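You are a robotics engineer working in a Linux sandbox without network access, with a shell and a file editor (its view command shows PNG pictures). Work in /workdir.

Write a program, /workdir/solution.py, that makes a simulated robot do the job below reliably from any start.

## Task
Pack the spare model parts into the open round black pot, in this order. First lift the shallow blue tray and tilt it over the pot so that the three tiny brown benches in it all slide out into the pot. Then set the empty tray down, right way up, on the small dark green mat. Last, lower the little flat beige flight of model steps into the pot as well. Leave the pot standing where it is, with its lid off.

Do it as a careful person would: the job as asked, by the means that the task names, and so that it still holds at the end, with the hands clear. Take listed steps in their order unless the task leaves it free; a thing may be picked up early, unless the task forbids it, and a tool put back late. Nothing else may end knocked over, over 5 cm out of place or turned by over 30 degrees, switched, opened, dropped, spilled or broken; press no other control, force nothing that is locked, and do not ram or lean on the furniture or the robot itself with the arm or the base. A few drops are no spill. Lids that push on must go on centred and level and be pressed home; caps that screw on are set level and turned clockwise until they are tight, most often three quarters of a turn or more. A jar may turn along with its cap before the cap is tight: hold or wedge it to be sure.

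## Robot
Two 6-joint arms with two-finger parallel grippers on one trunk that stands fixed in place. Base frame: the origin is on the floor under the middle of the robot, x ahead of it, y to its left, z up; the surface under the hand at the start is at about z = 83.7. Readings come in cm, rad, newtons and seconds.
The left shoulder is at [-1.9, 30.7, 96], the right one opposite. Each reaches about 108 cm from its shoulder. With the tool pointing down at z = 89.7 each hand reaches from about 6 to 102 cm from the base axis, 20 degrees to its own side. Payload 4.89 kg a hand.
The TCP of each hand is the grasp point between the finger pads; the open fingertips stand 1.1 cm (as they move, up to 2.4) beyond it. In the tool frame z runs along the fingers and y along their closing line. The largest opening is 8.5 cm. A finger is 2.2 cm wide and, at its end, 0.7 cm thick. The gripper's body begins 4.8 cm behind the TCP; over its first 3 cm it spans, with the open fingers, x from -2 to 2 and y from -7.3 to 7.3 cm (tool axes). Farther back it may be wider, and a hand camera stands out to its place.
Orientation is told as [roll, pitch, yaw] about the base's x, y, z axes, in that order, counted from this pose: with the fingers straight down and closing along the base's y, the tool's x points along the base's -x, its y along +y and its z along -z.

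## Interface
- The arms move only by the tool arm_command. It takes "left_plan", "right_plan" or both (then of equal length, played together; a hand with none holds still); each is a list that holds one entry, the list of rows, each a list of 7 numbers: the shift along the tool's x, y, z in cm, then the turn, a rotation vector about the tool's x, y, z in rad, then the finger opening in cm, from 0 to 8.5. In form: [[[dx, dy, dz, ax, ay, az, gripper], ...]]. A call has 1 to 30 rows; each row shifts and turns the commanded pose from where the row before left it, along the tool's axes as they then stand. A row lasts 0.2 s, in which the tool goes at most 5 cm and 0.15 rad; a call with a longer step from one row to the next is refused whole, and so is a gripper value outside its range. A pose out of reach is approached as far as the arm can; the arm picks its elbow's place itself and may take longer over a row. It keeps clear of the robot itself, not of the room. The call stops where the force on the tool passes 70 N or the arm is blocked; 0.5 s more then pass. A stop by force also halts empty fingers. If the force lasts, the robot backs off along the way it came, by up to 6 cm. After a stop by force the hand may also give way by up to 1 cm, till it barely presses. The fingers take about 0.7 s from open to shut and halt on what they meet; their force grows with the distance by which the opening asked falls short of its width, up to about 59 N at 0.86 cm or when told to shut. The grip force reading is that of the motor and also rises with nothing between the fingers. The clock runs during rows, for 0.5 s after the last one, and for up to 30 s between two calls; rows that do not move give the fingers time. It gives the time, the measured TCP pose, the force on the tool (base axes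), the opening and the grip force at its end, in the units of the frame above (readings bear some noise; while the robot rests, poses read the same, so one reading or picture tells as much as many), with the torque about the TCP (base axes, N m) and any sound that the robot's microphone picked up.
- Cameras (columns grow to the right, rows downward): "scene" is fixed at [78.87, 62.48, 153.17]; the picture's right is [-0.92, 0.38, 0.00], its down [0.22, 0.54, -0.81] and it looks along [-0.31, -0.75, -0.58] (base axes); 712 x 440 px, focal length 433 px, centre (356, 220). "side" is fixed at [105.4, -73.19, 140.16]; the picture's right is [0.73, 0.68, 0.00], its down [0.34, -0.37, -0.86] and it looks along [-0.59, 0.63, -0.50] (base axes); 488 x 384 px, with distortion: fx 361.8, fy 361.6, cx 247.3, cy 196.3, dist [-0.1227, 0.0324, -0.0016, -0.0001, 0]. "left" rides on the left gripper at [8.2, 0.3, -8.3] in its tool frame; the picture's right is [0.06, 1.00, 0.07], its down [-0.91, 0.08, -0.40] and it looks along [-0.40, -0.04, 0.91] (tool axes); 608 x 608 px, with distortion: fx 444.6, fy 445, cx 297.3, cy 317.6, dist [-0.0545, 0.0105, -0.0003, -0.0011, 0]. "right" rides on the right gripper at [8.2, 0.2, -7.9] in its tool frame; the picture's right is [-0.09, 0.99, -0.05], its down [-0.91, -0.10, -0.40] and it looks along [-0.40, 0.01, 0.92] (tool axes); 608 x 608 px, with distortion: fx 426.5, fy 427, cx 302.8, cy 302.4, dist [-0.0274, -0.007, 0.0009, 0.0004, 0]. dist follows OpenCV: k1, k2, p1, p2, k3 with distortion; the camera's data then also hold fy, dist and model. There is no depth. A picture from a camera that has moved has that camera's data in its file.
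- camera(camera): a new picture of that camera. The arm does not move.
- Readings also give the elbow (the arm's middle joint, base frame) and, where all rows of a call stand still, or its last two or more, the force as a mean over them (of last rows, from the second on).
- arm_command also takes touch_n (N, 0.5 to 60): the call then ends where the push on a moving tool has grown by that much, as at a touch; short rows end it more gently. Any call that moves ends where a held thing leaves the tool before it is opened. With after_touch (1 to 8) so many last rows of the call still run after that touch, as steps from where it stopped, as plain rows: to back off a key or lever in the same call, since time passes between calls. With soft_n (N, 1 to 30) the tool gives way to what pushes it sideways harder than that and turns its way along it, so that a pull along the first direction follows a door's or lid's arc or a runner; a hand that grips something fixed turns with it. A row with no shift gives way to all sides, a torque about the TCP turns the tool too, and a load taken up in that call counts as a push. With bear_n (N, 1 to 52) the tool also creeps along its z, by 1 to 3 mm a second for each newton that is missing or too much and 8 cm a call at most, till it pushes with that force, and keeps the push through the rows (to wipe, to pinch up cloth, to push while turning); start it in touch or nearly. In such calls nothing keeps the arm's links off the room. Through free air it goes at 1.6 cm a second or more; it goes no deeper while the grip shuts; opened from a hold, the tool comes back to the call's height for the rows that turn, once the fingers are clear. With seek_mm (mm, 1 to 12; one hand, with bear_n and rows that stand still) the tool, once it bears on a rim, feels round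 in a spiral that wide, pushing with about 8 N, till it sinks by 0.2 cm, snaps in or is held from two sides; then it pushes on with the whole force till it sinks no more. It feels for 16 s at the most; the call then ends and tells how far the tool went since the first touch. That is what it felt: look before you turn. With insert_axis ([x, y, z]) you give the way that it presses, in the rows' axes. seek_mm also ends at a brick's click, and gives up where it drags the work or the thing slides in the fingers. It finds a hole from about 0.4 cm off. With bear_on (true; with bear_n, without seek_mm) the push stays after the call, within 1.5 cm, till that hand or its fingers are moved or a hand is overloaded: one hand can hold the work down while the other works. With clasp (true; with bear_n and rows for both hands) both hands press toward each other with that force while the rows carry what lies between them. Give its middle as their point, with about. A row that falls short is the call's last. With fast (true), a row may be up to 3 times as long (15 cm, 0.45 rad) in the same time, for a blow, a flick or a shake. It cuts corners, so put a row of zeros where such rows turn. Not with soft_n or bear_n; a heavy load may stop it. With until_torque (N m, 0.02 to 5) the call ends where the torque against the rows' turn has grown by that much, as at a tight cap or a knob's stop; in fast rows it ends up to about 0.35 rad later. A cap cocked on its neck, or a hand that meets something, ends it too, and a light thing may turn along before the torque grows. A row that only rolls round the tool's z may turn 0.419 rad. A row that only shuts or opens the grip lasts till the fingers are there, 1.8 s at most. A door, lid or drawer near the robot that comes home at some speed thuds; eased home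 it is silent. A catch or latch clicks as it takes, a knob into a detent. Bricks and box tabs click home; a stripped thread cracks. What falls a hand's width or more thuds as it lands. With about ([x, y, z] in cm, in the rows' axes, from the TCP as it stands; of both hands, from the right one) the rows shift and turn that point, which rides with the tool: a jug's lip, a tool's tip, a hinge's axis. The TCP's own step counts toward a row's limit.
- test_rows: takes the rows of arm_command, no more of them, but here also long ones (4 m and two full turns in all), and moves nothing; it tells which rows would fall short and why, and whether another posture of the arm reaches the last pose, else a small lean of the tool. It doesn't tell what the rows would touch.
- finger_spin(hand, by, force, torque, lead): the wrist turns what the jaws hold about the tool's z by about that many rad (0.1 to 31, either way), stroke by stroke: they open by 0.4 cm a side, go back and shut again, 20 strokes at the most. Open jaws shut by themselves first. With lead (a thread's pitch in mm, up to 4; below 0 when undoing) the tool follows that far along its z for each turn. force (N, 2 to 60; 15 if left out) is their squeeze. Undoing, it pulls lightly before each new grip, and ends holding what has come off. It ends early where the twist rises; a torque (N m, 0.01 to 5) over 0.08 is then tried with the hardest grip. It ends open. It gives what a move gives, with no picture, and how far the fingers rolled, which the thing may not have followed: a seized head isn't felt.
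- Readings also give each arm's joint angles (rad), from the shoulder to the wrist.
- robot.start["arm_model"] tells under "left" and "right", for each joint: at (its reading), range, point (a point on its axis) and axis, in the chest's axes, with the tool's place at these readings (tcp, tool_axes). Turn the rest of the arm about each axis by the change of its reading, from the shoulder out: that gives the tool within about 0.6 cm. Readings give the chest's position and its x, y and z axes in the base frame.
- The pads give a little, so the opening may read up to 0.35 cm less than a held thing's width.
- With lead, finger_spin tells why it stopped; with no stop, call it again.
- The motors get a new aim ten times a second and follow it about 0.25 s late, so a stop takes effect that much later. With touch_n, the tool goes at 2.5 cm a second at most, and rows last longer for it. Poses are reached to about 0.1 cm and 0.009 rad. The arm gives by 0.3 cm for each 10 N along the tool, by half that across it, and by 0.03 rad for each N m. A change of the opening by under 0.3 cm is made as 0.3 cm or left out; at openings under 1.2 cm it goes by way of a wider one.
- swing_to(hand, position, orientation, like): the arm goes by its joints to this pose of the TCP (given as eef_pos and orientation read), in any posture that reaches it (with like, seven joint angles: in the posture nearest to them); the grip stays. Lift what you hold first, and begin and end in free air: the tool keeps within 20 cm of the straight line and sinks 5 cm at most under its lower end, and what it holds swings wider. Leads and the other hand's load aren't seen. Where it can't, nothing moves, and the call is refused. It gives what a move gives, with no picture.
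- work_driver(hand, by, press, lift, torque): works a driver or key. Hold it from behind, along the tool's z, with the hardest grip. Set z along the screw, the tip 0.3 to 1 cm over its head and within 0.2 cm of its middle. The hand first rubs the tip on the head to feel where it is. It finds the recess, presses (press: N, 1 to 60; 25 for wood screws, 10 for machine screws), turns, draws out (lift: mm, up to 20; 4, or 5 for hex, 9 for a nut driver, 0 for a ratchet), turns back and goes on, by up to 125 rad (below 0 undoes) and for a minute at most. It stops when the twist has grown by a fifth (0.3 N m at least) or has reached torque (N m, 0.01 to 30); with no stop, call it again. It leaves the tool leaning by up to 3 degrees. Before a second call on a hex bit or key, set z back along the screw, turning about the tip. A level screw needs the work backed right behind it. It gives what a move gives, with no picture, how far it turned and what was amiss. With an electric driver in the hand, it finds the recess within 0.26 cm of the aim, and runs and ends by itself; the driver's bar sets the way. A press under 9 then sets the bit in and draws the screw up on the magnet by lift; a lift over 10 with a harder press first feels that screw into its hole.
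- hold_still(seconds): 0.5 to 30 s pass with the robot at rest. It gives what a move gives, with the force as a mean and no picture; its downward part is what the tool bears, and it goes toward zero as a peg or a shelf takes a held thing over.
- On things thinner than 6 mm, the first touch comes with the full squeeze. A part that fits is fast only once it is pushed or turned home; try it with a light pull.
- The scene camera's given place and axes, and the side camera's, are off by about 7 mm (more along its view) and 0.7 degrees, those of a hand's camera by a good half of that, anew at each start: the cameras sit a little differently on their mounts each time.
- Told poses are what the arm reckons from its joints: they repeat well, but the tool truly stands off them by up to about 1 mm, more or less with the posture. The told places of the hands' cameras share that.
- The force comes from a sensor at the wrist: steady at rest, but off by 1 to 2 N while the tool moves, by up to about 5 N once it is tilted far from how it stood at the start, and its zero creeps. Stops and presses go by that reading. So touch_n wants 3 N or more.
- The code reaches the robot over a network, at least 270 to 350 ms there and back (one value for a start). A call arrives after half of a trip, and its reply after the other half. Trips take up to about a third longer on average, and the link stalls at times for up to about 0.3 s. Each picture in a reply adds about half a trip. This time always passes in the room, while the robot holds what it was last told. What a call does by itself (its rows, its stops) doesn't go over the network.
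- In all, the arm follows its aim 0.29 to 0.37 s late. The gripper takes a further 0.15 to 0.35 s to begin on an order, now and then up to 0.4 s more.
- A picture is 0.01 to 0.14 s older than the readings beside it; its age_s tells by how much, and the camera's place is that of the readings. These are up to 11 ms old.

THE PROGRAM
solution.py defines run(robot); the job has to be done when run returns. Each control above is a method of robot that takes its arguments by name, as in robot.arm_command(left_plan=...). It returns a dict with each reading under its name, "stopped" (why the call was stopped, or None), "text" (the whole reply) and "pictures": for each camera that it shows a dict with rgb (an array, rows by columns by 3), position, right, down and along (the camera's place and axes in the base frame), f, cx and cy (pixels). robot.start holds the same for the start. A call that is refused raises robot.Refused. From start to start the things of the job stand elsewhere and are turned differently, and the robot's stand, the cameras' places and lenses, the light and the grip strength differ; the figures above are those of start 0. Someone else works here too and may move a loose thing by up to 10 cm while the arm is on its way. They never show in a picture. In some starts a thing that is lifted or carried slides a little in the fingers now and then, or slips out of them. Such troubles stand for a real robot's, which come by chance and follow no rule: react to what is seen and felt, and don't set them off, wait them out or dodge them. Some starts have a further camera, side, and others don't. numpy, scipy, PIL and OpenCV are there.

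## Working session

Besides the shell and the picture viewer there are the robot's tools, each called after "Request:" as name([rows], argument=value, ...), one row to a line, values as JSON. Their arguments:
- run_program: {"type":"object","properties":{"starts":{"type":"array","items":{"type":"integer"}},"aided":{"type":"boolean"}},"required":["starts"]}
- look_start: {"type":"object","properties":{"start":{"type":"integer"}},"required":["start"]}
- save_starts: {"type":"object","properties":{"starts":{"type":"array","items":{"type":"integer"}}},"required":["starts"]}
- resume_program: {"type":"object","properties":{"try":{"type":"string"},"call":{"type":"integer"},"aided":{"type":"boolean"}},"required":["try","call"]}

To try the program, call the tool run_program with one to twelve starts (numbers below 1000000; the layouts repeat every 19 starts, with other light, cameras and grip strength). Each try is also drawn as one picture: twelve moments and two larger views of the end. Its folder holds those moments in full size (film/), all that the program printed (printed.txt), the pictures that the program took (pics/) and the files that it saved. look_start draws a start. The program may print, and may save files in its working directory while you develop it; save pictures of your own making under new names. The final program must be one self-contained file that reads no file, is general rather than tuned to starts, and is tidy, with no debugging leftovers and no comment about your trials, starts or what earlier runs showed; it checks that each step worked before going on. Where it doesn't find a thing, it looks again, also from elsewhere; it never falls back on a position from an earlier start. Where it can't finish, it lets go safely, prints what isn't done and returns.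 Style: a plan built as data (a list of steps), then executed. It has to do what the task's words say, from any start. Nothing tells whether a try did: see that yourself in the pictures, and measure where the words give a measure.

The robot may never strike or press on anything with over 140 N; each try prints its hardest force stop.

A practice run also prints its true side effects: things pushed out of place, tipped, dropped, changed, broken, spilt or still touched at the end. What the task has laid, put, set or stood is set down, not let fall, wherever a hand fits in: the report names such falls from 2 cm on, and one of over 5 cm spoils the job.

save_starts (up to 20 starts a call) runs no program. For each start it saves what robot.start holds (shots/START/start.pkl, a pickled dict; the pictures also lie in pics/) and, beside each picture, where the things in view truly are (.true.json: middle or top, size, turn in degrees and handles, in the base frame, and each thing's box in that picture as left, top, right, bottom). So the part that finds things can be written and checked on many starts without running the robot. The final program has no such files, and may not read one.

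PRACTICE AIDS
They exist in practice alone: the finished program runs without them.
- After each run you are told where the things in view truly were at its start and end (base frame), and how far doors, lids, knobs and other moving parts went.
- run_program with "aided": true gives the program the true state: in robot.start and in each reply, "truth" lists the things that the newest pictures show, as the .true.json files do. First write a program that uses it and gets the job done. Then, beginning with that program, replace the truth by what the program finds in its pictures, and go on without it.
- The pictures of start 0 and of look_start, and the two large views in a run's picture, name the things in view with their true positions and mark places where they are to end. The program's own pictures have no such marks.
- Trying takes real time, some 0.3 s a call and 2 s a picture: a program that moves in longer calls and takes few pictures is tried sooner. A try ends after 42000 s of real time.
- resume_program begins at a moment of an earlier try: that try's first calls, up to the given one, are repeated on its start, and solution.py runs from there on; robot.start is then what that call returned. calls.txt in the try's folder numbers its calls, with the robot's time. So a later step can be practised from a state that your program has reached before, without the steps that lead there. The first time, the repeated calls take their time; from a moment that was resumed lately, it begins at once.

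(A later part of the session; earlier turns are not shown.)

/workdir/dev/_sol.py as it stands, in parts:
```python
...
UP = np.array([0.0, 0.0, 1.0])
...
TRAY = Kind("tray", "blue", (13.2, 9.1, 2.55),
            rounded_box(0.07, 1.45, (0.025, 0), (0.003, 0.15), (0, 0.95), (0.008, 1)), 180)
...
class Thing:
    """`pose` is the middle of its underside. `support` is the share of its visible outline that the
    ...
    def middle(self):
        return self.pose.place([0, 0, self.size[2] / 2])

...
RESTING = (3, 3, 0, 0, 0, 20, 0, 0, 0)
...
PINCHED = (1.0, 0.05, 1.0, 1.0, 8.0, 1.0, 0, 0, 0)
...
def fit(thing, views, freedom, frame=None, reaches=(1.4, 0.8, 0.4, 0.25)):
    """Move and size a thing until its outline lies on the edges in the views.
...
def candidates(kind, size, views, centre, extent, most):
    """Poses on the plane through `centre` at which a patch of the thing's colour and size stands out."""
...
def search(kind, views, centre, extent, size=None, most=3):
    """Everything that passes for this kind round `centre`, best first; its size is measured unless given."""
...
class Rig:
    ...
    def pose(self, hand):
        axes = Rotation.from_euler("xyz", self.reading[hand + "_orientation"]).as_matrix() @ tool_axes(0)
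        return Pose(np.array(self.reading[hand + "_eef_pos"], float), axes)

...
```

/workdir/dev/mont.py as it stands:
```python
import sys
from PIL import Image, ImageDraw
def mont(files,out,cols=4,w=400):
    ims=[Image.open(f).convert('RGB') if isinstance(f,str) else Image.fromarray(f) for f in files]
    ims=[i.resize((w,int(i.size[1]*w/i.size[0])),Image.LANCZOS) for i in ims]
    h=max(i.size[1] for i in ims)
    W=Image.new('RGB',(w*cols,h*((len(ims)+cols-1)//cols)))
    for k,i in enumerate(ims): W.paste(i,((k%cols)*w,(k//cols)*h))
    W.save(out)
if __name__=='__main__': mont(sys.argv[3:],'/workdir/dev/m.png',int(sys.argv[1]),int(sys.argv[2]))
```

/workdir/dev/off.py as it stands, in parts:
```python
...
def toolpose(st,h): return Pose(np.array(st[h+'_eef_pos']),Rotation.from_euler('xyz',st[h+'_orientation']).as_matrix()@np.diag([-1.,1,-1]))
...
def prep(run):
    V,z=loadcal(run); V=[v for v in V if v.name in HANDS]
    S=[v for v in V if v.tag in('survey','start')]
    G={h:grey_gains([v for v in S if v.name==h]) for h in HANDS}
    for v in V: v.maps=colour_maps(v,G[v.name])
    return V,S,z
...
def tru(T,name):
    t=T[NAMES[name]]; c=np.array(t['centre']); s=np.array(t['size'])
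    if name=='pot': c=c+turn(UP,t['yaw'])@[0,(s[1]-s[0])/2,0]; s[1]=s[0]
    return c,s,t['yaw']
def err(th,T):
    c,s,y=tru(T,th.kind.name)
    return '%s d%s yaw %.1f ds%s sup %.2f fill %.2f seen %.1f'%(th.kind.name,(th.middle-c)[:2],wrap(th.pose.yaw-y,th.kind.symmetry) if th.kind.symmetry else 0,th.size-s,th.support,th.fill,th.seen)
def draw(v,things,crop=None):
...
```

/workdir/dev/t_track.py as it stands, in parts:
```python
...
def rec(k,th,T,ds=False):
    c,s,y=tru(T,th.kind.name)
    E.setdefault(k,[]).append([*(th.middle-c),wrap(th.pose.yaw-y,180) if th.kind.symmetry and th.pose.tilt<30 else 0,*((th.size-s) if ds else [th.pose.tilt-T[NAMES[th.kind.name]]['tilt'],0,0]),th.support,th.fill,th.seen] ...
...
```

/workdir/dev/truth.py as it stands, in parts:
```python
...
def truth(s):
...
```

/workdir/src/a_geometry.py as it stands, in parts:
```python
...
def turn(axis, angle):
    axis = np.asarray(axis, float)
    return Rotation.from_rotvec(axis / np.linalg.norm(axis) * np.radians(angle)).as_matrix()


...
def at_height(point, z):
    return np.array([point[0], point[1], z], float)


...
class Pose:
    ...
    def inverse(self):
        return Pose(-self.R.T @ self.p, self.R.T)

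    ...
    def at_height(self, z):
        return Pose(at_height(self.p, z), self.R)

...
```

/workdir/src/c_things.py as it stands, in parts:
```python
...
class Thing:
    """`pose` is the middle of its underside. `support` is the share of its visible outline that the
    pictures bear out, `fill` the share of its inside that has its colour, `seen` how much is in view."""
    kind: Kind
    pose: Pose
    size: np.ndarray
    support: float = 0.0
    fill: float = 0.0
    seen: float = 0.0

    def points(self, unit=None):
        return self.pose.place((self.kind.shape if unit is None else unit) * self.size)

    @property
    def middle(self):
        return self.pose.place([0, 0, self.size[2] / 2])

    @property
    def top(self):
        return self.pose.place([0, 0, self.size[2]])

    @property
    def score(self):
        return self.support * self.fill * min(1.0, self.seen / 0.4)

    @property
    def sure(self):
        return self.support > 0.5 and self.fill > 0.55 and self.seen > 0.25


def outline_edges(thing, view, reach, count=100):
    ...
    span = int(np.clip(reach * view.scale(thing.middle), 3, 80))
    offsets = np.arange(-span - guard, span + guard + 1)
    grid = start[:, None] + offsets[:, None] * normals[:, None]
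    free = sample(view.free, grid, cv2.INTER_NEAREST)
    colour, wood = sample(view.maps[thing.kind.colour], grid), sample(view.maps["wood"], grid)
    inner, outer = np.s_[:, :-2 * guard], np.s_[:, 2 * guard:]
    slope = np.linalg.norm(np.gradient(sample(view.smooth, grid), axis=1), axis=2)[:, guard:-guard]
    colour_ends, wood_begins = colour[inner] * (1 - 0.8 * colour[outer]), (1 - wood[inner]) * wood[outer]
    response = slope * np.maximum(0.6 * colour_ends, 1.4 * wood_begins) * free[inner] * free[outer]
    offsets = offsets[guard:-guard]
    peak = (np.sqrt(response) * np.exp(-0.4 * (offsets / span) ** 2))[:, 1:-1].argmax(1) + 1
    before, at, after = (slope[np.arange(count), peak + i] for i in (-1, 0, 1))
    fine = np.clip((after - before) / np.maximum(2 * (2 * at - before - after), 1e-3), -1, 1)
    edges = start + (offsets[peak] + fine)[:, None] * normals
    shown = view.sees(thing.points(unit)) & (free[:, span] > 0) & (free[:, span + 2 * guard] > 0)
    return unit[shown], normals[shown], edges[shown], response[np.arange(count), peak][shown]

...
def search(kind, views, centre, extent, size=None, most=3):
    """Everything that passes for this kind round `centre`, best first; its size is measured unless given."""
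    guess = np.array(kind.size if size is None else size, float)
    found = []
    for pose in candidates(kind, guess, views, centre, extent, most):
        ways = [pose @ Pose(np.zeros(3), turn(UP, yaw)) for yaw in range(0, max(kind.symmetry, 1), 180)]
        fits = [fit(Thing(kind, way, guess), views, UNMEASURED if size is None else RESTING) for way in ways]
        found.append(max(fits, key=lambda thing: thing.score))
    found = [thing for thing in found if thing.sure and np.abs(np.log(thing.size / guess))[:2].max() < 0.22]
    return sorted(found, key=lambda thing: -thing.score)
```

```bash
cd /workdir && cat dev/aided_full.py; nproc; free -g
```

```text
import numpy as np, cv2, pickle
from scipy.spatial.transform import Rotation as Rot
R0=np.diag([-1.,1.,-1.])
def rot(axis,a): 
    axis=np.array(axis,float); return Rot.from_rotvec(axis/np.linalg.norm(axis)*a).as_matrix()
def Rz(a): return rot([0,0,1],a)
def Ry(a): return rot([0,1,0],a)
def Rx(a): return rot([1,0,0],a)
rad=np.radians
class Bot:
    def __init__(s,robot):
        s.r=robot; s.last=robot.start; s.g={h:min(8.5,s.last[h+'_finger_gap']) for h in ('left','right')}
        s.truth={}
        s.upd(robot.start)
    def upd(s,o):
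        if 'left_eef_pos' in o: s.last=o
        t=o.get('truth')
        if t:
            if isinstance(t,dict): t=t.get('things',t)
            b=[x for x in t if 'bench' in x['name']]
            for x in t: s.truth[x['name']]=x
            if b: s.truth['benches']=b
        return o
    def pose(s,h):
        return np.array(s.last[h+'_eef_pos'],float),Rot.from_euler('xyz',s.last[h+'_orientation']).as_matrix()@R0
    def rows(s,h,way,g=None,v=4.0,w=0.13):
        if g is not None: s.g[h]=g
        p,R=s.pose(h); rows=[]
        for q,Q in way:
            q=np.array(q,float)
            rv=Rot.from_matrix(R.T@Q).as_rotvec()
            n=max(1,int(np.ceil(max(np.linalg.norm(q-p)/v,np.linalg.norm(rv)/w))))
            d=(q-p)/n
            for i in range(n):
                rows.append([*(R.T@d),*(rv/n),s.g[h]]); R=R@Rot.from_rotvec(rv/n).as_matrix()
            p=q
        return [[float(x) for x in r] for r in rows]
    def go(s,h,way,g=None,v=4.0,w=0.13,**kw):
        rows=s.rows(h,way,g,v,w)
        for i in range(0,len(rows),30):
            o=s.upd(s.r.arm_command(**{h+'_plan':[rows[i:i+30]]},**kw))
            if o['stopped']: break
        p,R=s.pose(h)
        print(h,'t',o['t'],'p',p,'err',np.round(p-way[-1][0],2),round(float(np.linalg.norm(Rot.from_matrix(R.T@way[-1][1]).as_rotvec())),3),'F',o[h+'_wrist_force'],'gap',o[h+'_finger_gap'],o['stopped'],list(o['pictures']))
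        return o
    def grip(s,h,g,n=1):
        s.g[h]=g
        o=s.upd(s.r.arm_command(**{h+'_plan':[[[0,0,0,0,0,0,g]]*n]}))
        print('grip',g,o[h+'_finger_gap'],o[h+'_grasp_force'],o[h+'_wrist_force'],o[h+'_eef_pos'],o['stopped'])
        return o
    def cam(s,c):
        return s.upd(s.r.camera(camera=c))['pictures'][c]
import sys, json
def tool(head,lean): return Rz(rad(head))@Ry(-rad(lean))@R0
def tip(w): return np.sqrt(5.75**2-(w/2-0.55)**2)-3.3
def run(robot):
    old=sys.stdout; sys.stdout=open('log.txt','w'); data=[]
    try: main(robot,data)
    finally:
        sys.stdout.close(); sys.stdout=old; pickle.dump(data,open('data.pkl','wb'))
def main(robot,data):
    b=Bot(robot)
    def T(k): return b.truth[k]
    def snap(tag,*cams):
        for c in cams:
            p=b.cam(c); 
            data.append(dict(tag=tag,cam=c,pic=p,truth=json.loads(json.dumps(b.truth)),state={k:v for k,v in b.last.items() if k not in('pictures','truth','text')}))
    def rel(tag,k):
        t=T(k); p,R=b.pose('left')
        print('##',tag,k[-5:],t['centre'],t['yaw'],t['tilt'],'inhand',np.round(R.T@(t['centre']-p),1),'gap',b.last['left_finger_gap'],'pot',T('airbrush cleaning pot')['centre'],'B',[round(x['centre'][2]-z,1) for x in b.truth['benches']],[l for l in b.last['text'].split('\n') if not l.startswith(('left','right','t:','chest'))])
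    def view(P,D,head,off):
        R=tool(head,off-24); cam=np.array(P)+D*(Rz(rad(head))@[-np.sin(rad(off)),0,np.cos(rad(off))])
        return cam-R@[8.2,0,-8.2],R
    def both(L,Rr):
        a=b.rows('left',[L]); c=b.rows('right',[Rr]); n=max(len(a),len(c))
        a+=[[0]*6+[b.g['left']]]*(n-len(a)); c+=[[0]*6+[b.g['right']]]*(n-len(c))
        o=b.upd(robot.arm_command(left_plan=[a],right_plan=[c])); print('both',o['stopped'],np.round(b.pose('left')[0]-L[0],1),np.round(b.pose('right')[0]-Rr[0],1))
    for c,p in robot.start['pictures'].items(): data.append(dict(tag='start',cam=c,pic=p,truth=json.loads(json.dumps(b.truth)),state={k:v for k,v in b.last.items() if k not in('pictures','truth','text')}))
    z0=min(b.pose(h)[0][2] for h in ('left','right'))-36
    for head,off in ((0,10),(65,28),(0,40),(-65,28)):
        both(view([66,19,z0],40,head,off),view([66,-24,z0],40,head,off)); snap('survey','left','right')
    z=T('parts tray')['foot_top_z'][0]
    def potc():
        pot=T('airbrush cleaning pot')
        return np.array([*pot['centre'][:2],z])+Rz(rad(pot['yaw']))@[0,(pot['size'][1]-pot['size'][0])/2,0],pot['size'][2]
    pc,ph=potc()
    b.go('right',[view(pc+[2,0,0],30,0,5)]); snap('pot','right')
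    psi=46
    def grasp():
        t=T('parts tray'); Y=Rz(rad(t['yaw']+90))
        c=np.array([*t['centre'][:2],z]); L,W,H=t['size']
        R=Y@tool(0,psi)
        corner=c+Y@[-0.8,L/2-0.15,0.4]
        return corner-R@[1.1,0,2.4],R,c,Y,(L,W,H)
    watch=lambda: view(pc+[3,7,7],42,70,42)
    p,R,c,Y,(L,W,H)=grasp()
    both(view(c+[2,0,0],26,0,15),watch()); snap('tray','left','right')
    p,R,c,Y,_=grasp()
    b.go('left',[(p+[0,0,10],R),(p+[0,0,3.5],R)],g=2.0); snap('hover','left','right'); rel('hover','parts tray')
    p2,R,c,Y,_=grasp()
    if np.linalg.norm(p2-p)>.3: b.go('left',[(p+[0,0,10],R),(p2+[0,0,10],R),(p2+[0,0,3.5],R)]); snap('hover','left','right')
    p=p2
    b.go('left',[(p+[0,0,-0.3],R)],touch_n=4,v=0.3)
    p=b.pose('left')[0]+[0,0,0.15]; b.go('left',[(p,R)])
    b.grip('left',0); snap('gripped','left','right'); rel('gripped','parts tray')
    b.go('left',[(p+[0,0,ph+2],R)],v=1.5); snap('lifted','left','right'); rel('lifted','parts tray')
    lip=R.T@(c+Y@[W/2-0.4,-L/2+0.4,H]-p)
    be=rad(-42); d=Y@[np.cos(be),np.sin(be),0]; a=np.cross([0,0,1],d)
    head=np.arctan2(pc[1]-42,pc[0]-6)+rad(15)
    def pose(th):
        Q=rot(a,rad(th))@R
        Q=Rz(head-np.arctan2(Q[1,2],Q[0,2]))@Q
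        hz=np.interp(th,[0,45,90,120,130],[H+2,H+0.5,0,0,1])
        return pc+[0,0,ph+hz]-Q@lip,Q
    pc,ph=potc()
    b.go('left',[pose(0)],v=2,w=0.08); snap('tilt0','right'); rel('0','parts tray')
    last=0
    for th in (65,100,110,120,130):
        pc,ph=potc()
        b.go('left',[pose(t) for t in np.arange(last+2.5,th+.1,2.5)]); last=th; 
        if th in (65,100,130): snap('tilt%d'%th,'right')
        if th==65: snap('tilt65','left')
        rel(str(th),'parts tray')
    b.go('left',[pose(t) for t in np.arange(125,-1,-5)]); snap('back','right'); rel('back','parts tray')
    m=T('small craft mat'); Ym=Rz(rad(m['yaw']+90)); cm=np.array([*m['centre'][:2],m['foot_top_z'][1]])
    D=Ym@Y.T; q=cm+D@(p-c)+Ym@[-0.3,-1,0]; Q=D@R
    b.go('left',[(q+[-6,0,ph+2],Q)],v=2.5); snap('mat','left','right'); rel('overmat','parts tray')
    b.go('left',[(q+[0,0,ph+2],Q),(q+[0,0,1.],Q)],v=2)
    b.go('left',[(q+[0,0,-0.5],Q)],touch_n=3,v=0.15); rel('down','parts tray')
    b.grip('left',1.6)
    b.go('left',[(q+[0,0,4],Q),(q+[-3,0,14],Q)],v=2); snap('placed','left','right'); rel('placed','parts tray')
    S='model entrance steps'
    def grasp():
        t=T(S); y=(t['yaw']+90+15)%180-90-15; Y=Rz(rad(y))
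        return np.array([*t['centre'][:2],z]),Y,t['size'],y
    c,Y,(L,W,H),y=grasp(); off=L/2-0.7
    b.go('left',[(q+[-10,0,16],R0),view(c,22,y,20)],g=8.5); snap('steps','left'); rel('steps',S)
    for i in range(2):
        c,Y,_,y=grasp()
        b.go('left',[(c+Y@[off,0,8],Y@R0),(c+Y@[off,0,4.5],Y@R0)],g=W+1.4); snap('stepshover','left'); rel('hover',S)
        if np.linalg.norm(grasp()[0]-c)<.3: break
    b.go('left',[(c+Y@[off,0,1.5],Y@R0)],v=0.15,touch_n=3)
    p=b.pose('left')[0]+[0,0,tip(W)-tip(W+1.4)]
    b.go('left',[(p,Y@R0)])
    b.grip('left',0); rel('gripped',S)
    b.go('left',[(p+[0,0,ph+4],Y@R0)],v=2); snap('stepsheld','left'); rel('lifted',S)
    pc,ph=potc()
    head=np.degrees(np.arctan2(pc[1]-42,pc[0]-6))+8
    Q=tool(head,23)
    def goal():
        pc,ph=potc(); q=pc-Q@[off-0.3,0,1.7]; q[2]=z+ph; return q
    b.go('left',[(goal()+[0,0,6.5],Q)],v=2.5); snap('overpot','left','right'); rel('over',S)
    q=goal()
    b.go('left',[(q+[0,0,6.5],Q)],v=2.5)
    b.go('left',[(q,Q)],v=0.5,touch_n=4)
    b.go('left',[(q+[0,0,-2.5],Q)],v=0.15,touch_n=3); snap('inpot','left'); rel('in',S)
    print('## tcp under rim',z+ph-b.pose('left')[0][2],'table',z)
    b.grip('left',b.last['left_finger_gap']+0.4,3); rel('open',S)
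    b.go('left',[(b.pose('left')[0]+[0,0,10],Q)],v=1); snap('out','left'); rel('out',S)
    b.go('left',[([45,20,z+30],R0)])
    b.go('right',[view(pc+[2,0,0],26,0,5)]); snap('end','right'); rel('end',S)
2
               total        used        free      shared  buff/cache   available
Mem:               3           0           3           0           0           3
Swap:              0           0           0
```

```bash
cd /workdir/dev && cat > t_placed.py <<'EOF'
from off import *
ims=[]
for run in sorted(glob.glob('/workdir/runs/005*')):
    V,S,z=prep(run)
    vs=[v for v in V if v.tag=='placed']
    c,s,y=tru(vs[0].truth,'tray')
    P=candidates(TRAY,s,vs,np.array([c[0],c[1],z+.4]),(15,15),3)
    for p in P:
        t=fit(Thing(TRAY,p,s),vs,RESTING); print(run[-7:],err(t,vs[0].truth))
    for v in vs: ims.append(draw(v,[t] if P else []))
for i,im in enumerate(ims): cv2.imwrite('/tmp/p%02d.png'%i,im[...,::-1])
print(len(ims))
EOF
rm -f /tmp/p*.png; python3 t_placed.py && cd .. && python3 dev/mont.py 4 400 /tmp/p*.png
```

```text
_start1 tray d[-0.44  1.9 ] yaw -89.8 ds[0. 0. 0.] sup 0.37 fill 0.96 seen 1.3
start11 tray d[-0.   -0.04] yaw -0.2 ds[0. 0. 0.] sup 0.89 fill 0.96 seen 1.9
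_start2 tray d[-0.03 -0.02] yaw 0.5 ds[0. 0. 0.] sup 0.92 fill 0.96 seen 1.6
_start3 tray d[0.57 2.06] yaw -89.6 ds[0. 0. 0.] sup 0.36 fill 0.94 seen 1.4
_start3 tray d[ 1.24 -6.97] yaw 89.4 ds[0. 0. 0.] sup 0.25 fill 0.71 seen 1.4
_start4 tray d[0.32 2.11] yaw -89.6 ds[0. 0. 0.] sup 0.42 fill 0.93 seen 1.5
_start4 tray d[ 1.31 -6.9 ] yaw -89.4 ds[0. 0. 0.] sup 0.29 fill 0.67 seen 1.4
_start5 tray d[ 0.64 -1.89] yaw -89.1 ds[0. 0. 0.] sup 0.31 fill 0.90 seen 1.6
_start5 tray d[0.81 6.58] yaw -89.0 ds[0. 0. 0.] sup 0.31 fill 0.50 seen 1.8
_start8 tray d[-0.13  0.05] yaw -0.2 ds[0. 0. 0.] sup 0.83 fill 0.98 seen 2.0
_start9 tray d[-0.02 -0.  ] yaw 0.1 ds[0. 0. 0.] sup 0.91 fill 0.99 seen 2.0
16
```

View /workdir/dev/m.png

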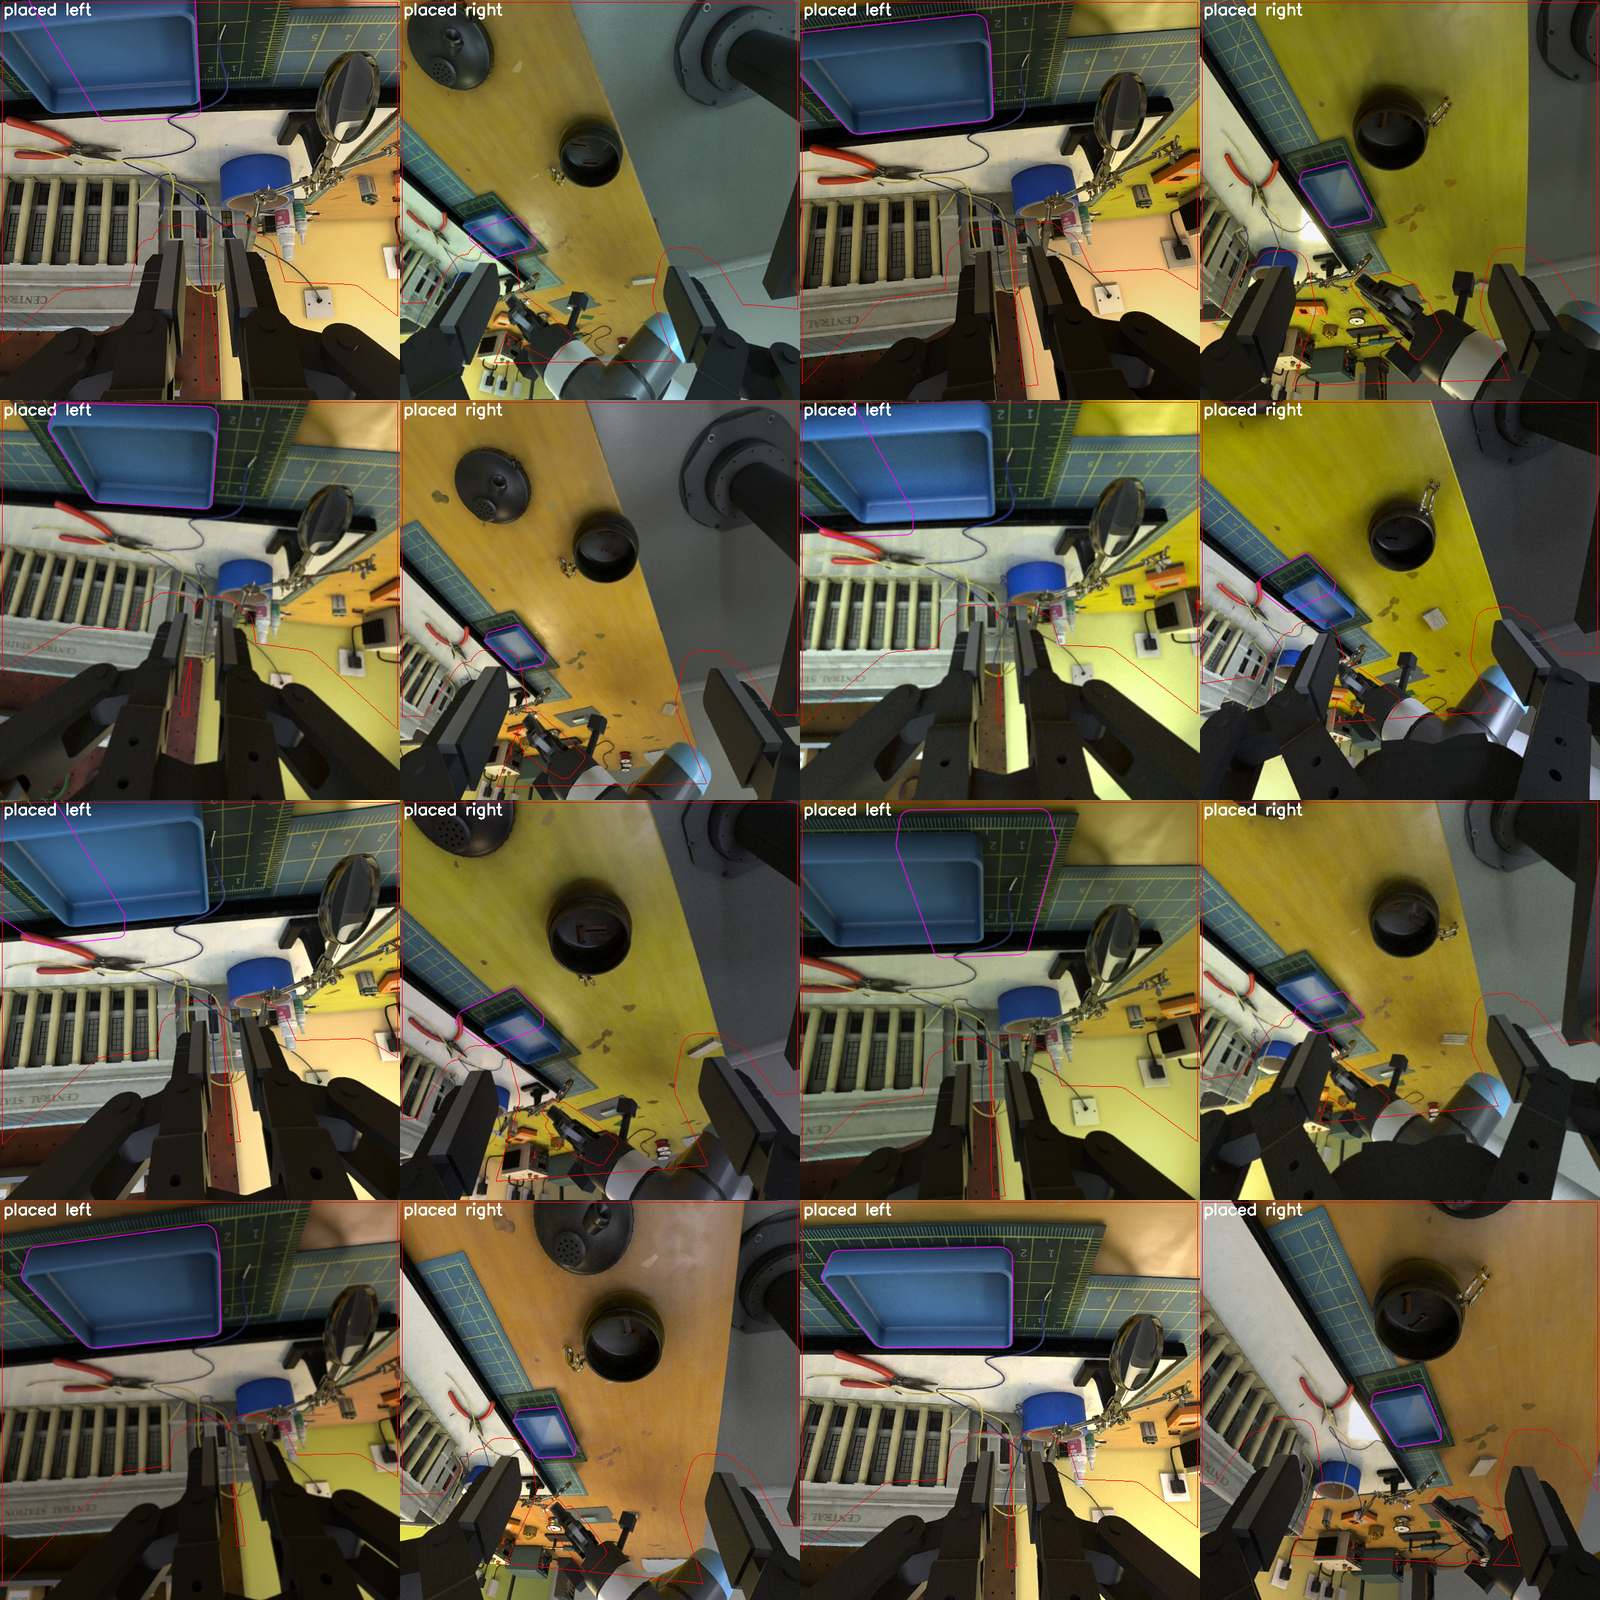

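```bash
cd /workdir && python3 - <<'EOF'
p='src/c_things.py'; s=open(p).read()
s=s.replace("for yaw in range(0, max(kind.symmetry, 1), 180)]","for yaw in {0, kind.symmetry // 2}]")
open(p,'w').write(s)
EOF
cd dev && time python3 t_track.py
```

```text
Traceback (most recent call last):
  File "/workdir/dev/t_track.py", line 11, in <module>
    th[kind.name]=F[0]; rec('survey '+kind.name,F[0],T,1)
                  ~^^^
IndexError: list index out of range

real	0m2.208s
user	0m1.952s
sys	0m0.473s
```

```bash
cd /workdir/dev && cat t_find.py; time python3 t_find.py
```

```text
from off import *
for run in sorted(glob.glob('/workdir/runs/005*'))[:5]:
    V,S,z=prep(run); print(run); T=S[-1].truth
    for kind in (TRAY,POT,LID,MAT,STEPS):
        t=time.time(); F=search(kind,S,np.array([66,0,z]),(40,72))
        for f in F[:2]: print('  ',err(f,T),'%.1fs'%(time.time()-t))
        if not F: print('   NO',kind.name)
/workdir/runs/005_start1
   NO tray
   pot d[-0.07  0.07] yaw 0.0 ds[-0.2  -0.2  -0.02] sup 0.96 fill 0.94 seen 5.1 0.3s
   pot d[ 13.34 -19.12] yaw 0.0 ds[ 0.22  0.22 -4.33] sup 0.85 fill 0.97 seen 5.4 0.3s
   lid d[0.86 0.2 ] yaw 0.0 ds[-0.26 -1.96 -5.07] sup 0.95 fill 0.97 seen 5.4 0.3s
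   lid d[-12.61  19.4 ] yaw 0.0 ds[-0.79 -2.49  2.82] sup 0.73 fill 0.93 seen 5.1 0.3s
   mat d[-0.41  0.06] yaw 0.3 ds[ 0.03 -0.62  0.14] sup 0.97 fill 0.84 seen 6.3 0.5s
   steps d[-0.11  0.07] yaw 179.6 ds[-0.06  0.    0.09] sup 0.98 fill 1.00 seen 4.4 0.5s
   steps d[30.26 11.99] yaw -72.9 ds[ 0.03  0.01 -0.94] sup 0.62 fill 0.98 seen 1.4 0.5s
/workdir/runs/005_start11
   tray d[-0.02  0.01] yaw 0.0 ds[ 0.    0.   -0.02] sup 0.99 fill 0.89 seen 8.4 0.6s
   pot d[-0.03  0.  ] yaw 0.0 ds[-0.06 -0.06 -0.13] sup 0.97 fill 0.99 seen 6.8 0.4s
   pot d[ -4.6  -20.75] yaw 0.0 ds[ 0.32  0.32 -4.35] sup 0.87 fill 0.98 seen 4.7 0.4s
   lid d[ 0.68 -0.07] yaw 0.0 ds[-0.15 -1.85 -4.95] sup 0.99 fill 0.98 seen 4.8 0.4s
   lid d[ 5.46 20.68] yaw 0.0 ds[-0.73 -2.43  2.13] sup 0.62 fill 0.97 seen 6.5 0.4s
   mat d[ 0.16 -0.1 ] yaw -0.0 ds[0.03 0.53 0.09] sup 0.83 fill 0.92 seen 5.8 0.5s
   steps d[ 0.11 -0.01] yaw 179.8 ds[-0.13  0.02  0.17] sup 0.96 fill 1.00 seen 5.8 0.7s
/workdir/runs/005_start2
   tray d[ 0.01 -0.09] yaw -0.4 ds[-0.01  0.01 -0.04] sup 0.99 fill 0.89 seen 7.3 0.7s
   pot d[ 12.39 -12.78] yaw 0.0 ds[ 0.09  0.09 -4.15] sup 0.89 fill 0.99 seen 4.9 0.2s
   pot d[-0.02 -0.  ] yaw 0.0 ds[-0.1  -0.1  -0.01] sup 0.92 fill 0.90 seen 5.2 0.2s
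   lid d[ 0.76 -0.04] yaw 0.0 ds[-0.16 -1.86 -4.85] sup 0.99 fill 0.99 seen 4.9 0.2s
   lid d[-11.64  12.74] yaw 0.0 ds[-0.43 -2.13  2.03] sup 0.70 fill 0.91 seen 5.2 0.2s
   mat d[ 0.25 -0.01] yaw -0.3 ds[0.01 0.49 0.11] sup 0.82 fill 0.85 seen 7.8 1.1s
   steps d[-0.1  -0.02] yaw -179.7 ds[-0.03 -0.05 -0.02] sup 1.00 fill 1.00 seen 4.5 0.6s
   steps d[43.42  6.59] yaw -23.0 ds[ 0.43  0.33 -0.42] sup 0.77 fill 0.72 seen 1.0 0.6s
/workdir/runs/005_start3
   tray d[-0.02 -0.02] yaw -0.5 ds[-0.06  0.03  0.11] sup 0.98 fill 0.92 seen 7.9 0.7s
   pot d[0.04 0.02] yaw 0.0 ds[-0.18 -0.18 -0.08] sup 0.95 fill 0.99 seen 6.7 0.3s
   pot d[  8.56 -28.42] yaw 0.0 ds[ 0.28  0.28 -4.87] sup 0.87 fill 0.98 seen 5.6 0.3s
   lid d[ 0.95 -0.02] yaw 0.0 ds[-0.26 -2.16 -5.46] sup 0.98 fill 0.98 seen 5.6 0.3s
   lid d[-7.5  28.66] yaw 0.0 ds[-0.6  -2.5   0.71] sup 0.56 fill 0.99 seen 6.7 0.3s
   mat d[-0.26 -0.06] yaw -0.5 ds[-0.05 -0.69  0.22] sup 0.96 fill 0.87 seen 6.8 0.5s
   steps d[ 0.09 -0.07] yaw -179.9 ds[-0.03  0.01  0.05] sup 0.89 fill 0.99 seen 5.9 0.6s
   steps d[ -0.23 -81.18] yaw -32.8 ds[-0.01 -0.22  2.  ] sup 0.75 fill 0.70 seen 1.4 0.6s
/workdir/runs/005_start4
   tray d[-0.05 -0.11] yaw 0.2 ds[-0.02 -0.02 -0.04] sup 1.00 fill 0.92 seen 7.5 0.7s
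   pot d[-0.03 -0.06] yaw 0.0 ds[-0.1  -0.1  -0.08] sup 0.96 fill 0.92 seen 6.1 0.3s
   pot d[  7.28 -18.98] yaw 0.0 ds[ 0.45  0.45 -4.96] sup 0.87 fill 0.98 seen 5.2 0.3s
   lid d[0.99 0.08] yaw 0.0 ds[-0.22 -2.22 -5.56] sup 0.97 fill 0.98 seen 5.3 0.3s
   lid d[ 24.62 107.73] yaw 0.0 ds[-0.73 -2.73 -9.55] sup 0.66 fill 0.96 seen 0.6 0.3s
   mat d[-0.36 -0.06] yaw 0.3 ds[ 0.04 -0.71  0.22] sup 0.91 fill 0.85 seen 7.6 1.1s
   steps d[-0.06 -0.1 ] yaw 179.6 ds[-0.1  -0.01  0.2 ] sup 0.94 fill 1.00 seen 5.4 0.6s
real	0m17.309s
user	0m16.689s
sys	0m0.843s
```

```bash
cd /workdir && python3 - <<'EOF'
p='src/c_things.py'; s=open(p).read()
old=s[s.index("        found.append(max(fits, key=lambda thing: thing.score))"):]
new='''        fits = [thing for thing in fits if thing.sure and np.all(np.abs(np.log(thing.size / guess)) < (0.22, 0.22, 0.4))]
        found += sorted(fits, key=lambda thing: -thing.score)[:1]
    return sorted(found, key=lambda thing: -thing.score)


'''
s=s.replace(old,new)
open(p,'w').write(s)
EOF
cd dev && time python3 t_track.py
```

```text
Traceback (most recent call last):
  File "/workdir/dev/t_track.py", line 20, in <module>
    vs=g('placed'); F=search(TRAY,vs,th['mat'].pose.p+UP*.4,(15,15),tray.size); rec('placed',F[0],vs[0].truth)
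                                                                                             ~^^^
IndexError: list index out of range

real	0m18.673s
user	0m17.929s
sys	0m1.007s
```

```bash
cd /workdir/dev && python3 - <<'EOF'
s=open('t_track.py').read()
s=s.replace("F=search(TRAY,vs,th['mat'].pose.p+UP*.4,(15,15),tray.size); rec('placed',F[0],vs[0].truth)","c,s_,y=tru(vs[0].truth,'tray'); rec('placed',fit(replace(tray,pose=Pose(at_height(c+.5,z+.4),turn(UP,y+3))),vs,RESTING),vs[0].truth)")
open('t_track.py','w').write(s)
EOF
time python3 t_track.py
```

```text
survey tray    mean [-0.03 -0.03 -0.01 -0.01  0.01  0.02  0.03] max [0.1  0.11 0.14 0.49 0.1  0.08 0.14] min [0.98 0.89 5.56]
survey pot     mean [-0.02 -0.   -0.05  0.   -0.16 -0.16 -0.03] max [0.07 0.11 0.15 0.   0.24 0.24 0.13] min [0.89 0.78 4.92]
survey mat     mean [-0.22 -0.01 -0.14 -0.   -0.   -0.37  0.17] max [0.42 0.12 0.24 0.54 0.14 0.71 0.23] min [0.82 0.84 5.76]
survey steps   mean [ 0.   -0.03  0.01 -0.16 -0.06 -0.03  0.06] max [0.11 0.1  0.12 0.56 0.13 0.15 0.2 ] min [0.84 0.99 4.38]
tray close     mean [-0.04 -0.04 -0.01 -0.    0.    0.    0.  ] max [0.1  0.1  0.14 0.47 0.   0.   0.  ] min [1.   0.92 1.  ]
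tray hover     mean [-0.02 -0.04 -0.01  0.18  0.    0.    0.  ] max [0.08 0.18 0.14 0.81 0.   0.   0.  ] min [0.92 0.91 1.13]
held lifted    mean [ 0.08  0.37 -0.37 -0.44  3.49  0.    0.  ] max [0.23 0.57 0.7  1.25 9.57 0.   0.  ] min [0.76 0.73 0.56]
pot lifted     mean [-0.    0.02 -0.05  0.    0.    0.    0.  ] max [0.07 0.11 0.15 0.   0.   0.   0.  ] min [0.8  0.98 1.  ]
held tilt65    mean [-0.05 -0.03  0.07  0.   -0.48  0.    0.  ] max [0.12 0.17 0.33 0.   3.42 0.   0.  ] min [0.76 0.8  0.82]
pot tilt65     mean [-0.01  0.02 -0.05  0.    0.    0.    0.  ] max [0.07 0.12 0.15 0.   0.   0.   0.  ] min [0.81 0.96 0.72]
held mat       mean [ 0.01 -0.01  0.01 -0.16  0.37  0.    0.  ] max [0.14 0.14 0.1  0.53 1.13 0.   0.  ] min [0.68 0.94 0.81]
mat mat        mean [-0.25  0.   -0.14  0.3   0.    0.    0.  ] max [0.47 0.15 0.24 1.21 0.   0.   0.  ] min [0.81 0.8  1.42]
placed         mean [-0.02 -0.03 -0.02  0.29  0.    0.    0.  ] max [0.09 0.12 0.07 0.72 0.   0.   0.  ] min [0.8  0.96 1.35]
steps close    mean [-0.01 -0.04  0.01 -0.21 -0.15  0.02  0.06] max [0.12 0.15 0.12 0.54 0.27 0.05 0.2 ] min [0.83 1.   1.  ]
steps hover    mean [-0.05 -0.03  0.01 -0.26  0.    0.    0.  ] max [0.14 0.12 0.12 0.77 0.   0.   0.  ] min [0.99 0.94 0.87]
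held stepsheld mean [-0.05 -0.04  0.02  0.    0.76  0.    0.  ] max [0.14 0.14 0.12 0.53 1.79 0.   0.  ] min [0.97 0.91 0.64]
held overpot   mean [-0.11  0.05  0.04  0.1   1.    0.    0.  ] max [0.16 0.14 0.14 0.52 2.98 0.   0.  ] min [0.95 0.86 0.63]
pot over L     mean [ 0.07 -0.15 -0.04  0.    0.    0.    0.  ] max [0.45 0.6  0.15 0.   0.   0.   0.  ] min [0.4  0.84 0.58]
pot over LR    mean [-0.03 -0.03 -0.04  0.    0.    0.    0.  ] max [0.12 0.1  0.15 0.   0.   0.   0.  ] min [0.62 0.83 1.28]
real	0m26.541s
user	0m25.891s
sys	0m1.003s
```

```bash
cd /workdir/dev && cat > t_lift.py <<'EOF'
from off import *
ims=[]
for run in sorted(glob.glob('/workdir/runs/005*')):
    V,S,z=prep(run)
    g=lambda tag,name=None:[v for v in V if v.tag==tag and name in (None,v.name)]
    c,s,y=tru(g('hover')[-1].truth,'tray'); tray=Thing(TRAY,Pose(at_height(c,z),turn(UP,y)),s)
    H=toolpose(g('gripped')[0].state,'left').inverse()@tray.pose
    vs=g('lifted'); P=toolpose(vs[0].state,'left'); t0=replace(tray,pose=P@H); t=fit(t0,vs,PINCHED,P@Pose(np.array([0,0,1.5]),np.eye(3)))
    print(run[-7:],err(t,vs[-1].truth),t.pose.tilt,vs[-1].truth['parts tray']['tilt'],t.middle[2]-tru(vs[-1].truth,'tray')[0][2], t0.middle-tru(vs[-1].truth,'tray')[0])
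    for v in vs: ims.append(draw(v,[t],t if v.name=='right' else None))
for i,im in enumerate(ims): cv2.imwrite('/tmp/p%02d.png'%i,im[...,::-1])
EOF
rm -f /tmp/p*.png; python3 t_lift.py && cd .. && python3 dev/mont.py 4 380 /tmp/p*.png
```

```text
_start1 tray d[0.13 0.46] yaw -0.3 ds[0. 0. 0.] sup 0.88 fill 0.87 seen 1.2 6.123160609431132 1 -0.5218852358841275 [ 0.08  0.17 -0.05]
start11 tray d[0.1  0.59] yaw -1.3 ds[0. 0. 0.] sup 0.75 fill 0.72 seen 1.3 9.330393070504671 0 -0.6898209654820562 [ 0.03  0.05 -0.01]
_start2 tray d[0.23 0.61] yaw -0.2 ds[0. 0. 0.] sup 0.83 fill 0.87 seen 1.3 2.052747185410427 0 -0.7019284566624293 [-0.11  0.   -0.1 ]
_start3 tray d[0.04 0.09] yaw -0.2 ds[0. 0. 0.] sup 0.93 fill 0.94 seen 1.2 4.243064438548778 0 -0.420035618106013 [-0.04 -0.12 -0.14]
_start4 tray d[0.   0.21] yaw -0.2 ds[0. 0. 0.] sup 0.94 fill 0.99 seen 1.1 1.5697501072453377 0 -0.2201197035689404 [ 0.05  0.07 -0.01]
_start5 tray d[-0.05  0.12] yaw -0.6 ds[0. 0. 0.] sup 0.98 fill 0.99 seen 1.1 0.7285448730153578 0 0.09889196328687433 [-0.04  0.01  0.05]
_start8 tray d[0.1  0.21] yaw -0.1 ds[0. 0. 0.] sup 0.90 fill 0.98 seen 1.3 2.2742580489969715 0 -0.1544194312060938 [ 0.05 -0.04  0.14]
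_start9 tray d[-0.13  0.67] yaw -0.2 ds[0. 0. 0.] sup 0.84 fill 0.89 seen 0.6 4.742129001440486 0 -0.2503384793469223 [-0.01 -0.09 -0.04]
```

View /workdir/dev/m.png

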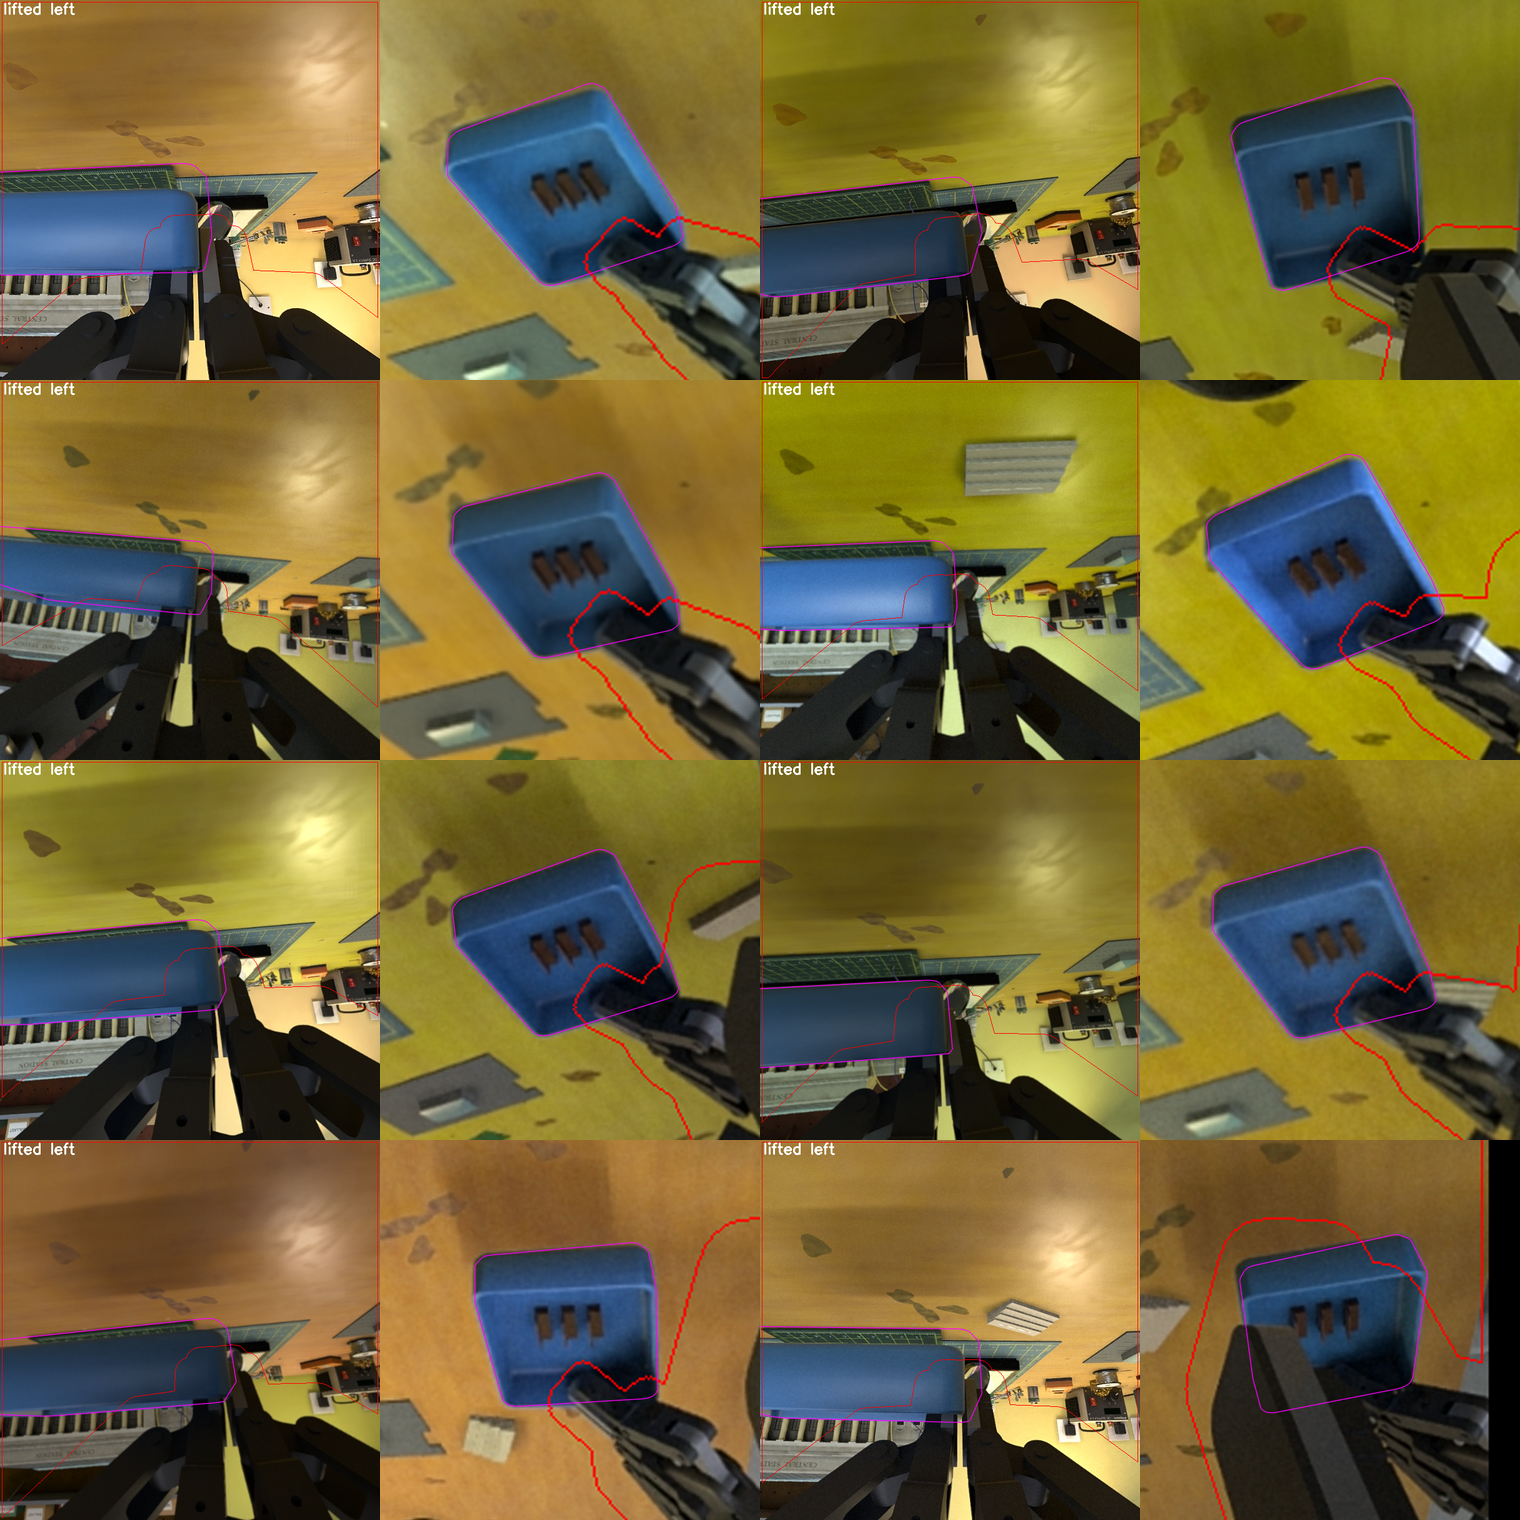

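```bash
cd /workdir && python3 - <<'EOF'
p='src/c_things.py'; s=open(p).read()
s=s.replace("""    size: np.ndarray
    support: float = 0.0""","""    size: np.ndarray
    held: bool = False
    support: float = 0.0""")
s=s.replace("np.maximum(0.6 * colour_ends, 1.4 * wood_begins) * free[inner] * free[outer]","free[inner] * free[outer] * (colour_ends if thing.held else np.maximum(0.6 * colour_ends, 1.4 * wood_begins))")
open(p,'w').write(s)
for p in ('dev/t_lift.py','dev/t_track.py'):
    s=open(p).read().replace("pose=P@H)","pose=P@H,held=True)"); open(p,'w').write(s)
EOF
cd dev; rm -f /tmp/p*.png; python3 t_lift.py && python3 t_track.py | grep held; cd .. && python3 dev/mont.py 4 300 /tmp/p*.png
```

```text
_start1 tray d[-0.05  0.07] yaw 0.1 ds[0. 0. 0.] sup 1.00 fill 0.99 seen 1.1 0.4912168154342946 1 -0.04405723348732238 [ 0.08  0.17 -0.05]
start11 tray d[-0.02  0.05] yaw -0.3 ds[0. 0. 0.] sup 1.00 fill 0.98 seen 1.2 0.15773040639162314 0 -0.00020140826858039418 [ 0.03  0.05 -0.01]
_start2 tray d[-0.03 -0.16] yaw -0.3 ds[0. 0. 0.] sup 0.97 fill 0.97 seen 1.2 0.9226626528469416 0 -0.11316020545413608 [-0.11  0.   -0.1 ]
_start3 tray d[ 0.03 -0.11] yaw -0.1 ds[0. 0. 0.] sup 0.98 fill 0.98 seen 1.1 0.26150341801452326 0 -0.07768622748324105 [-0.04 -0.12 -0.14]
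_start4 tray d[-0.02 -0.04] yaw 0.1 ds[0. 0. 0.] sup 0.98 fill 0.98 seen 1.1 0.7496349118488845 0 -0.014070403046986257 [ 0.05  0.07 -0.01]
_start5 tray d[-0.05  0.12] yaw -0.5 ds[0. 0. 0.] sup 0.98 fill 0.99 seen 1.1 0.7430551915356634 0 0.09646087941949588 [-0.04  0.01  0.05]
_start8 tray d[ 0.02 -0.07] yaw 0.2 ds[0. 0. 0.] sup 0.97 fill 0.98 seen 1.2 0.381477853610368 0 0.09702544633333332 [ 0.05 -0.04  0.14]
_start9 tray d[ 0.03 -0.17] yaw 0.4 ds[0. 0. 0.] sup 0.96 fill 1.00 seen 0.5 0.4087662998527081 0 0.10787331883101103 [-0.01 -0.09 -0.04]
held lifted    mean [ 0.   -0.04  0.01 -0.18  0.29  0.    0.  ] max [0.11 0.2  0.12 0.56 0.8  0.   0.  ] min [0.96 0.97 0.52]
held tilt65    mean [-0.01 -0.01  0.04  0.   -0.64  0.    0.  ] max [0.17 0.4  0.55 0.   3.56 0.   0.  ] min [0.73 0.79 0.81]
held mat       mean [-0.   -0.03  0.01 -0.27  0.17  0.    0.  ] max [0.13 0.14 0.12 0.53 1.46 0.   0.  ] min [0.78 0.94 0.79]
held stepsheld mean [-0.04 -0.06  0.02 -0.12  0.95  0.    0.  ] max [0.14 0.24 0.12 0.64 2.38 0.   0.  ] min [0.99 0.91 0.64]
held overpot   mean [-0.11  0.05  0.04  0.13  0.95  0.    0.  ] max [0.16 0.14 0.14 0.5  3.25 0.   0.  ] min [0.98 0.86 0.63]
```

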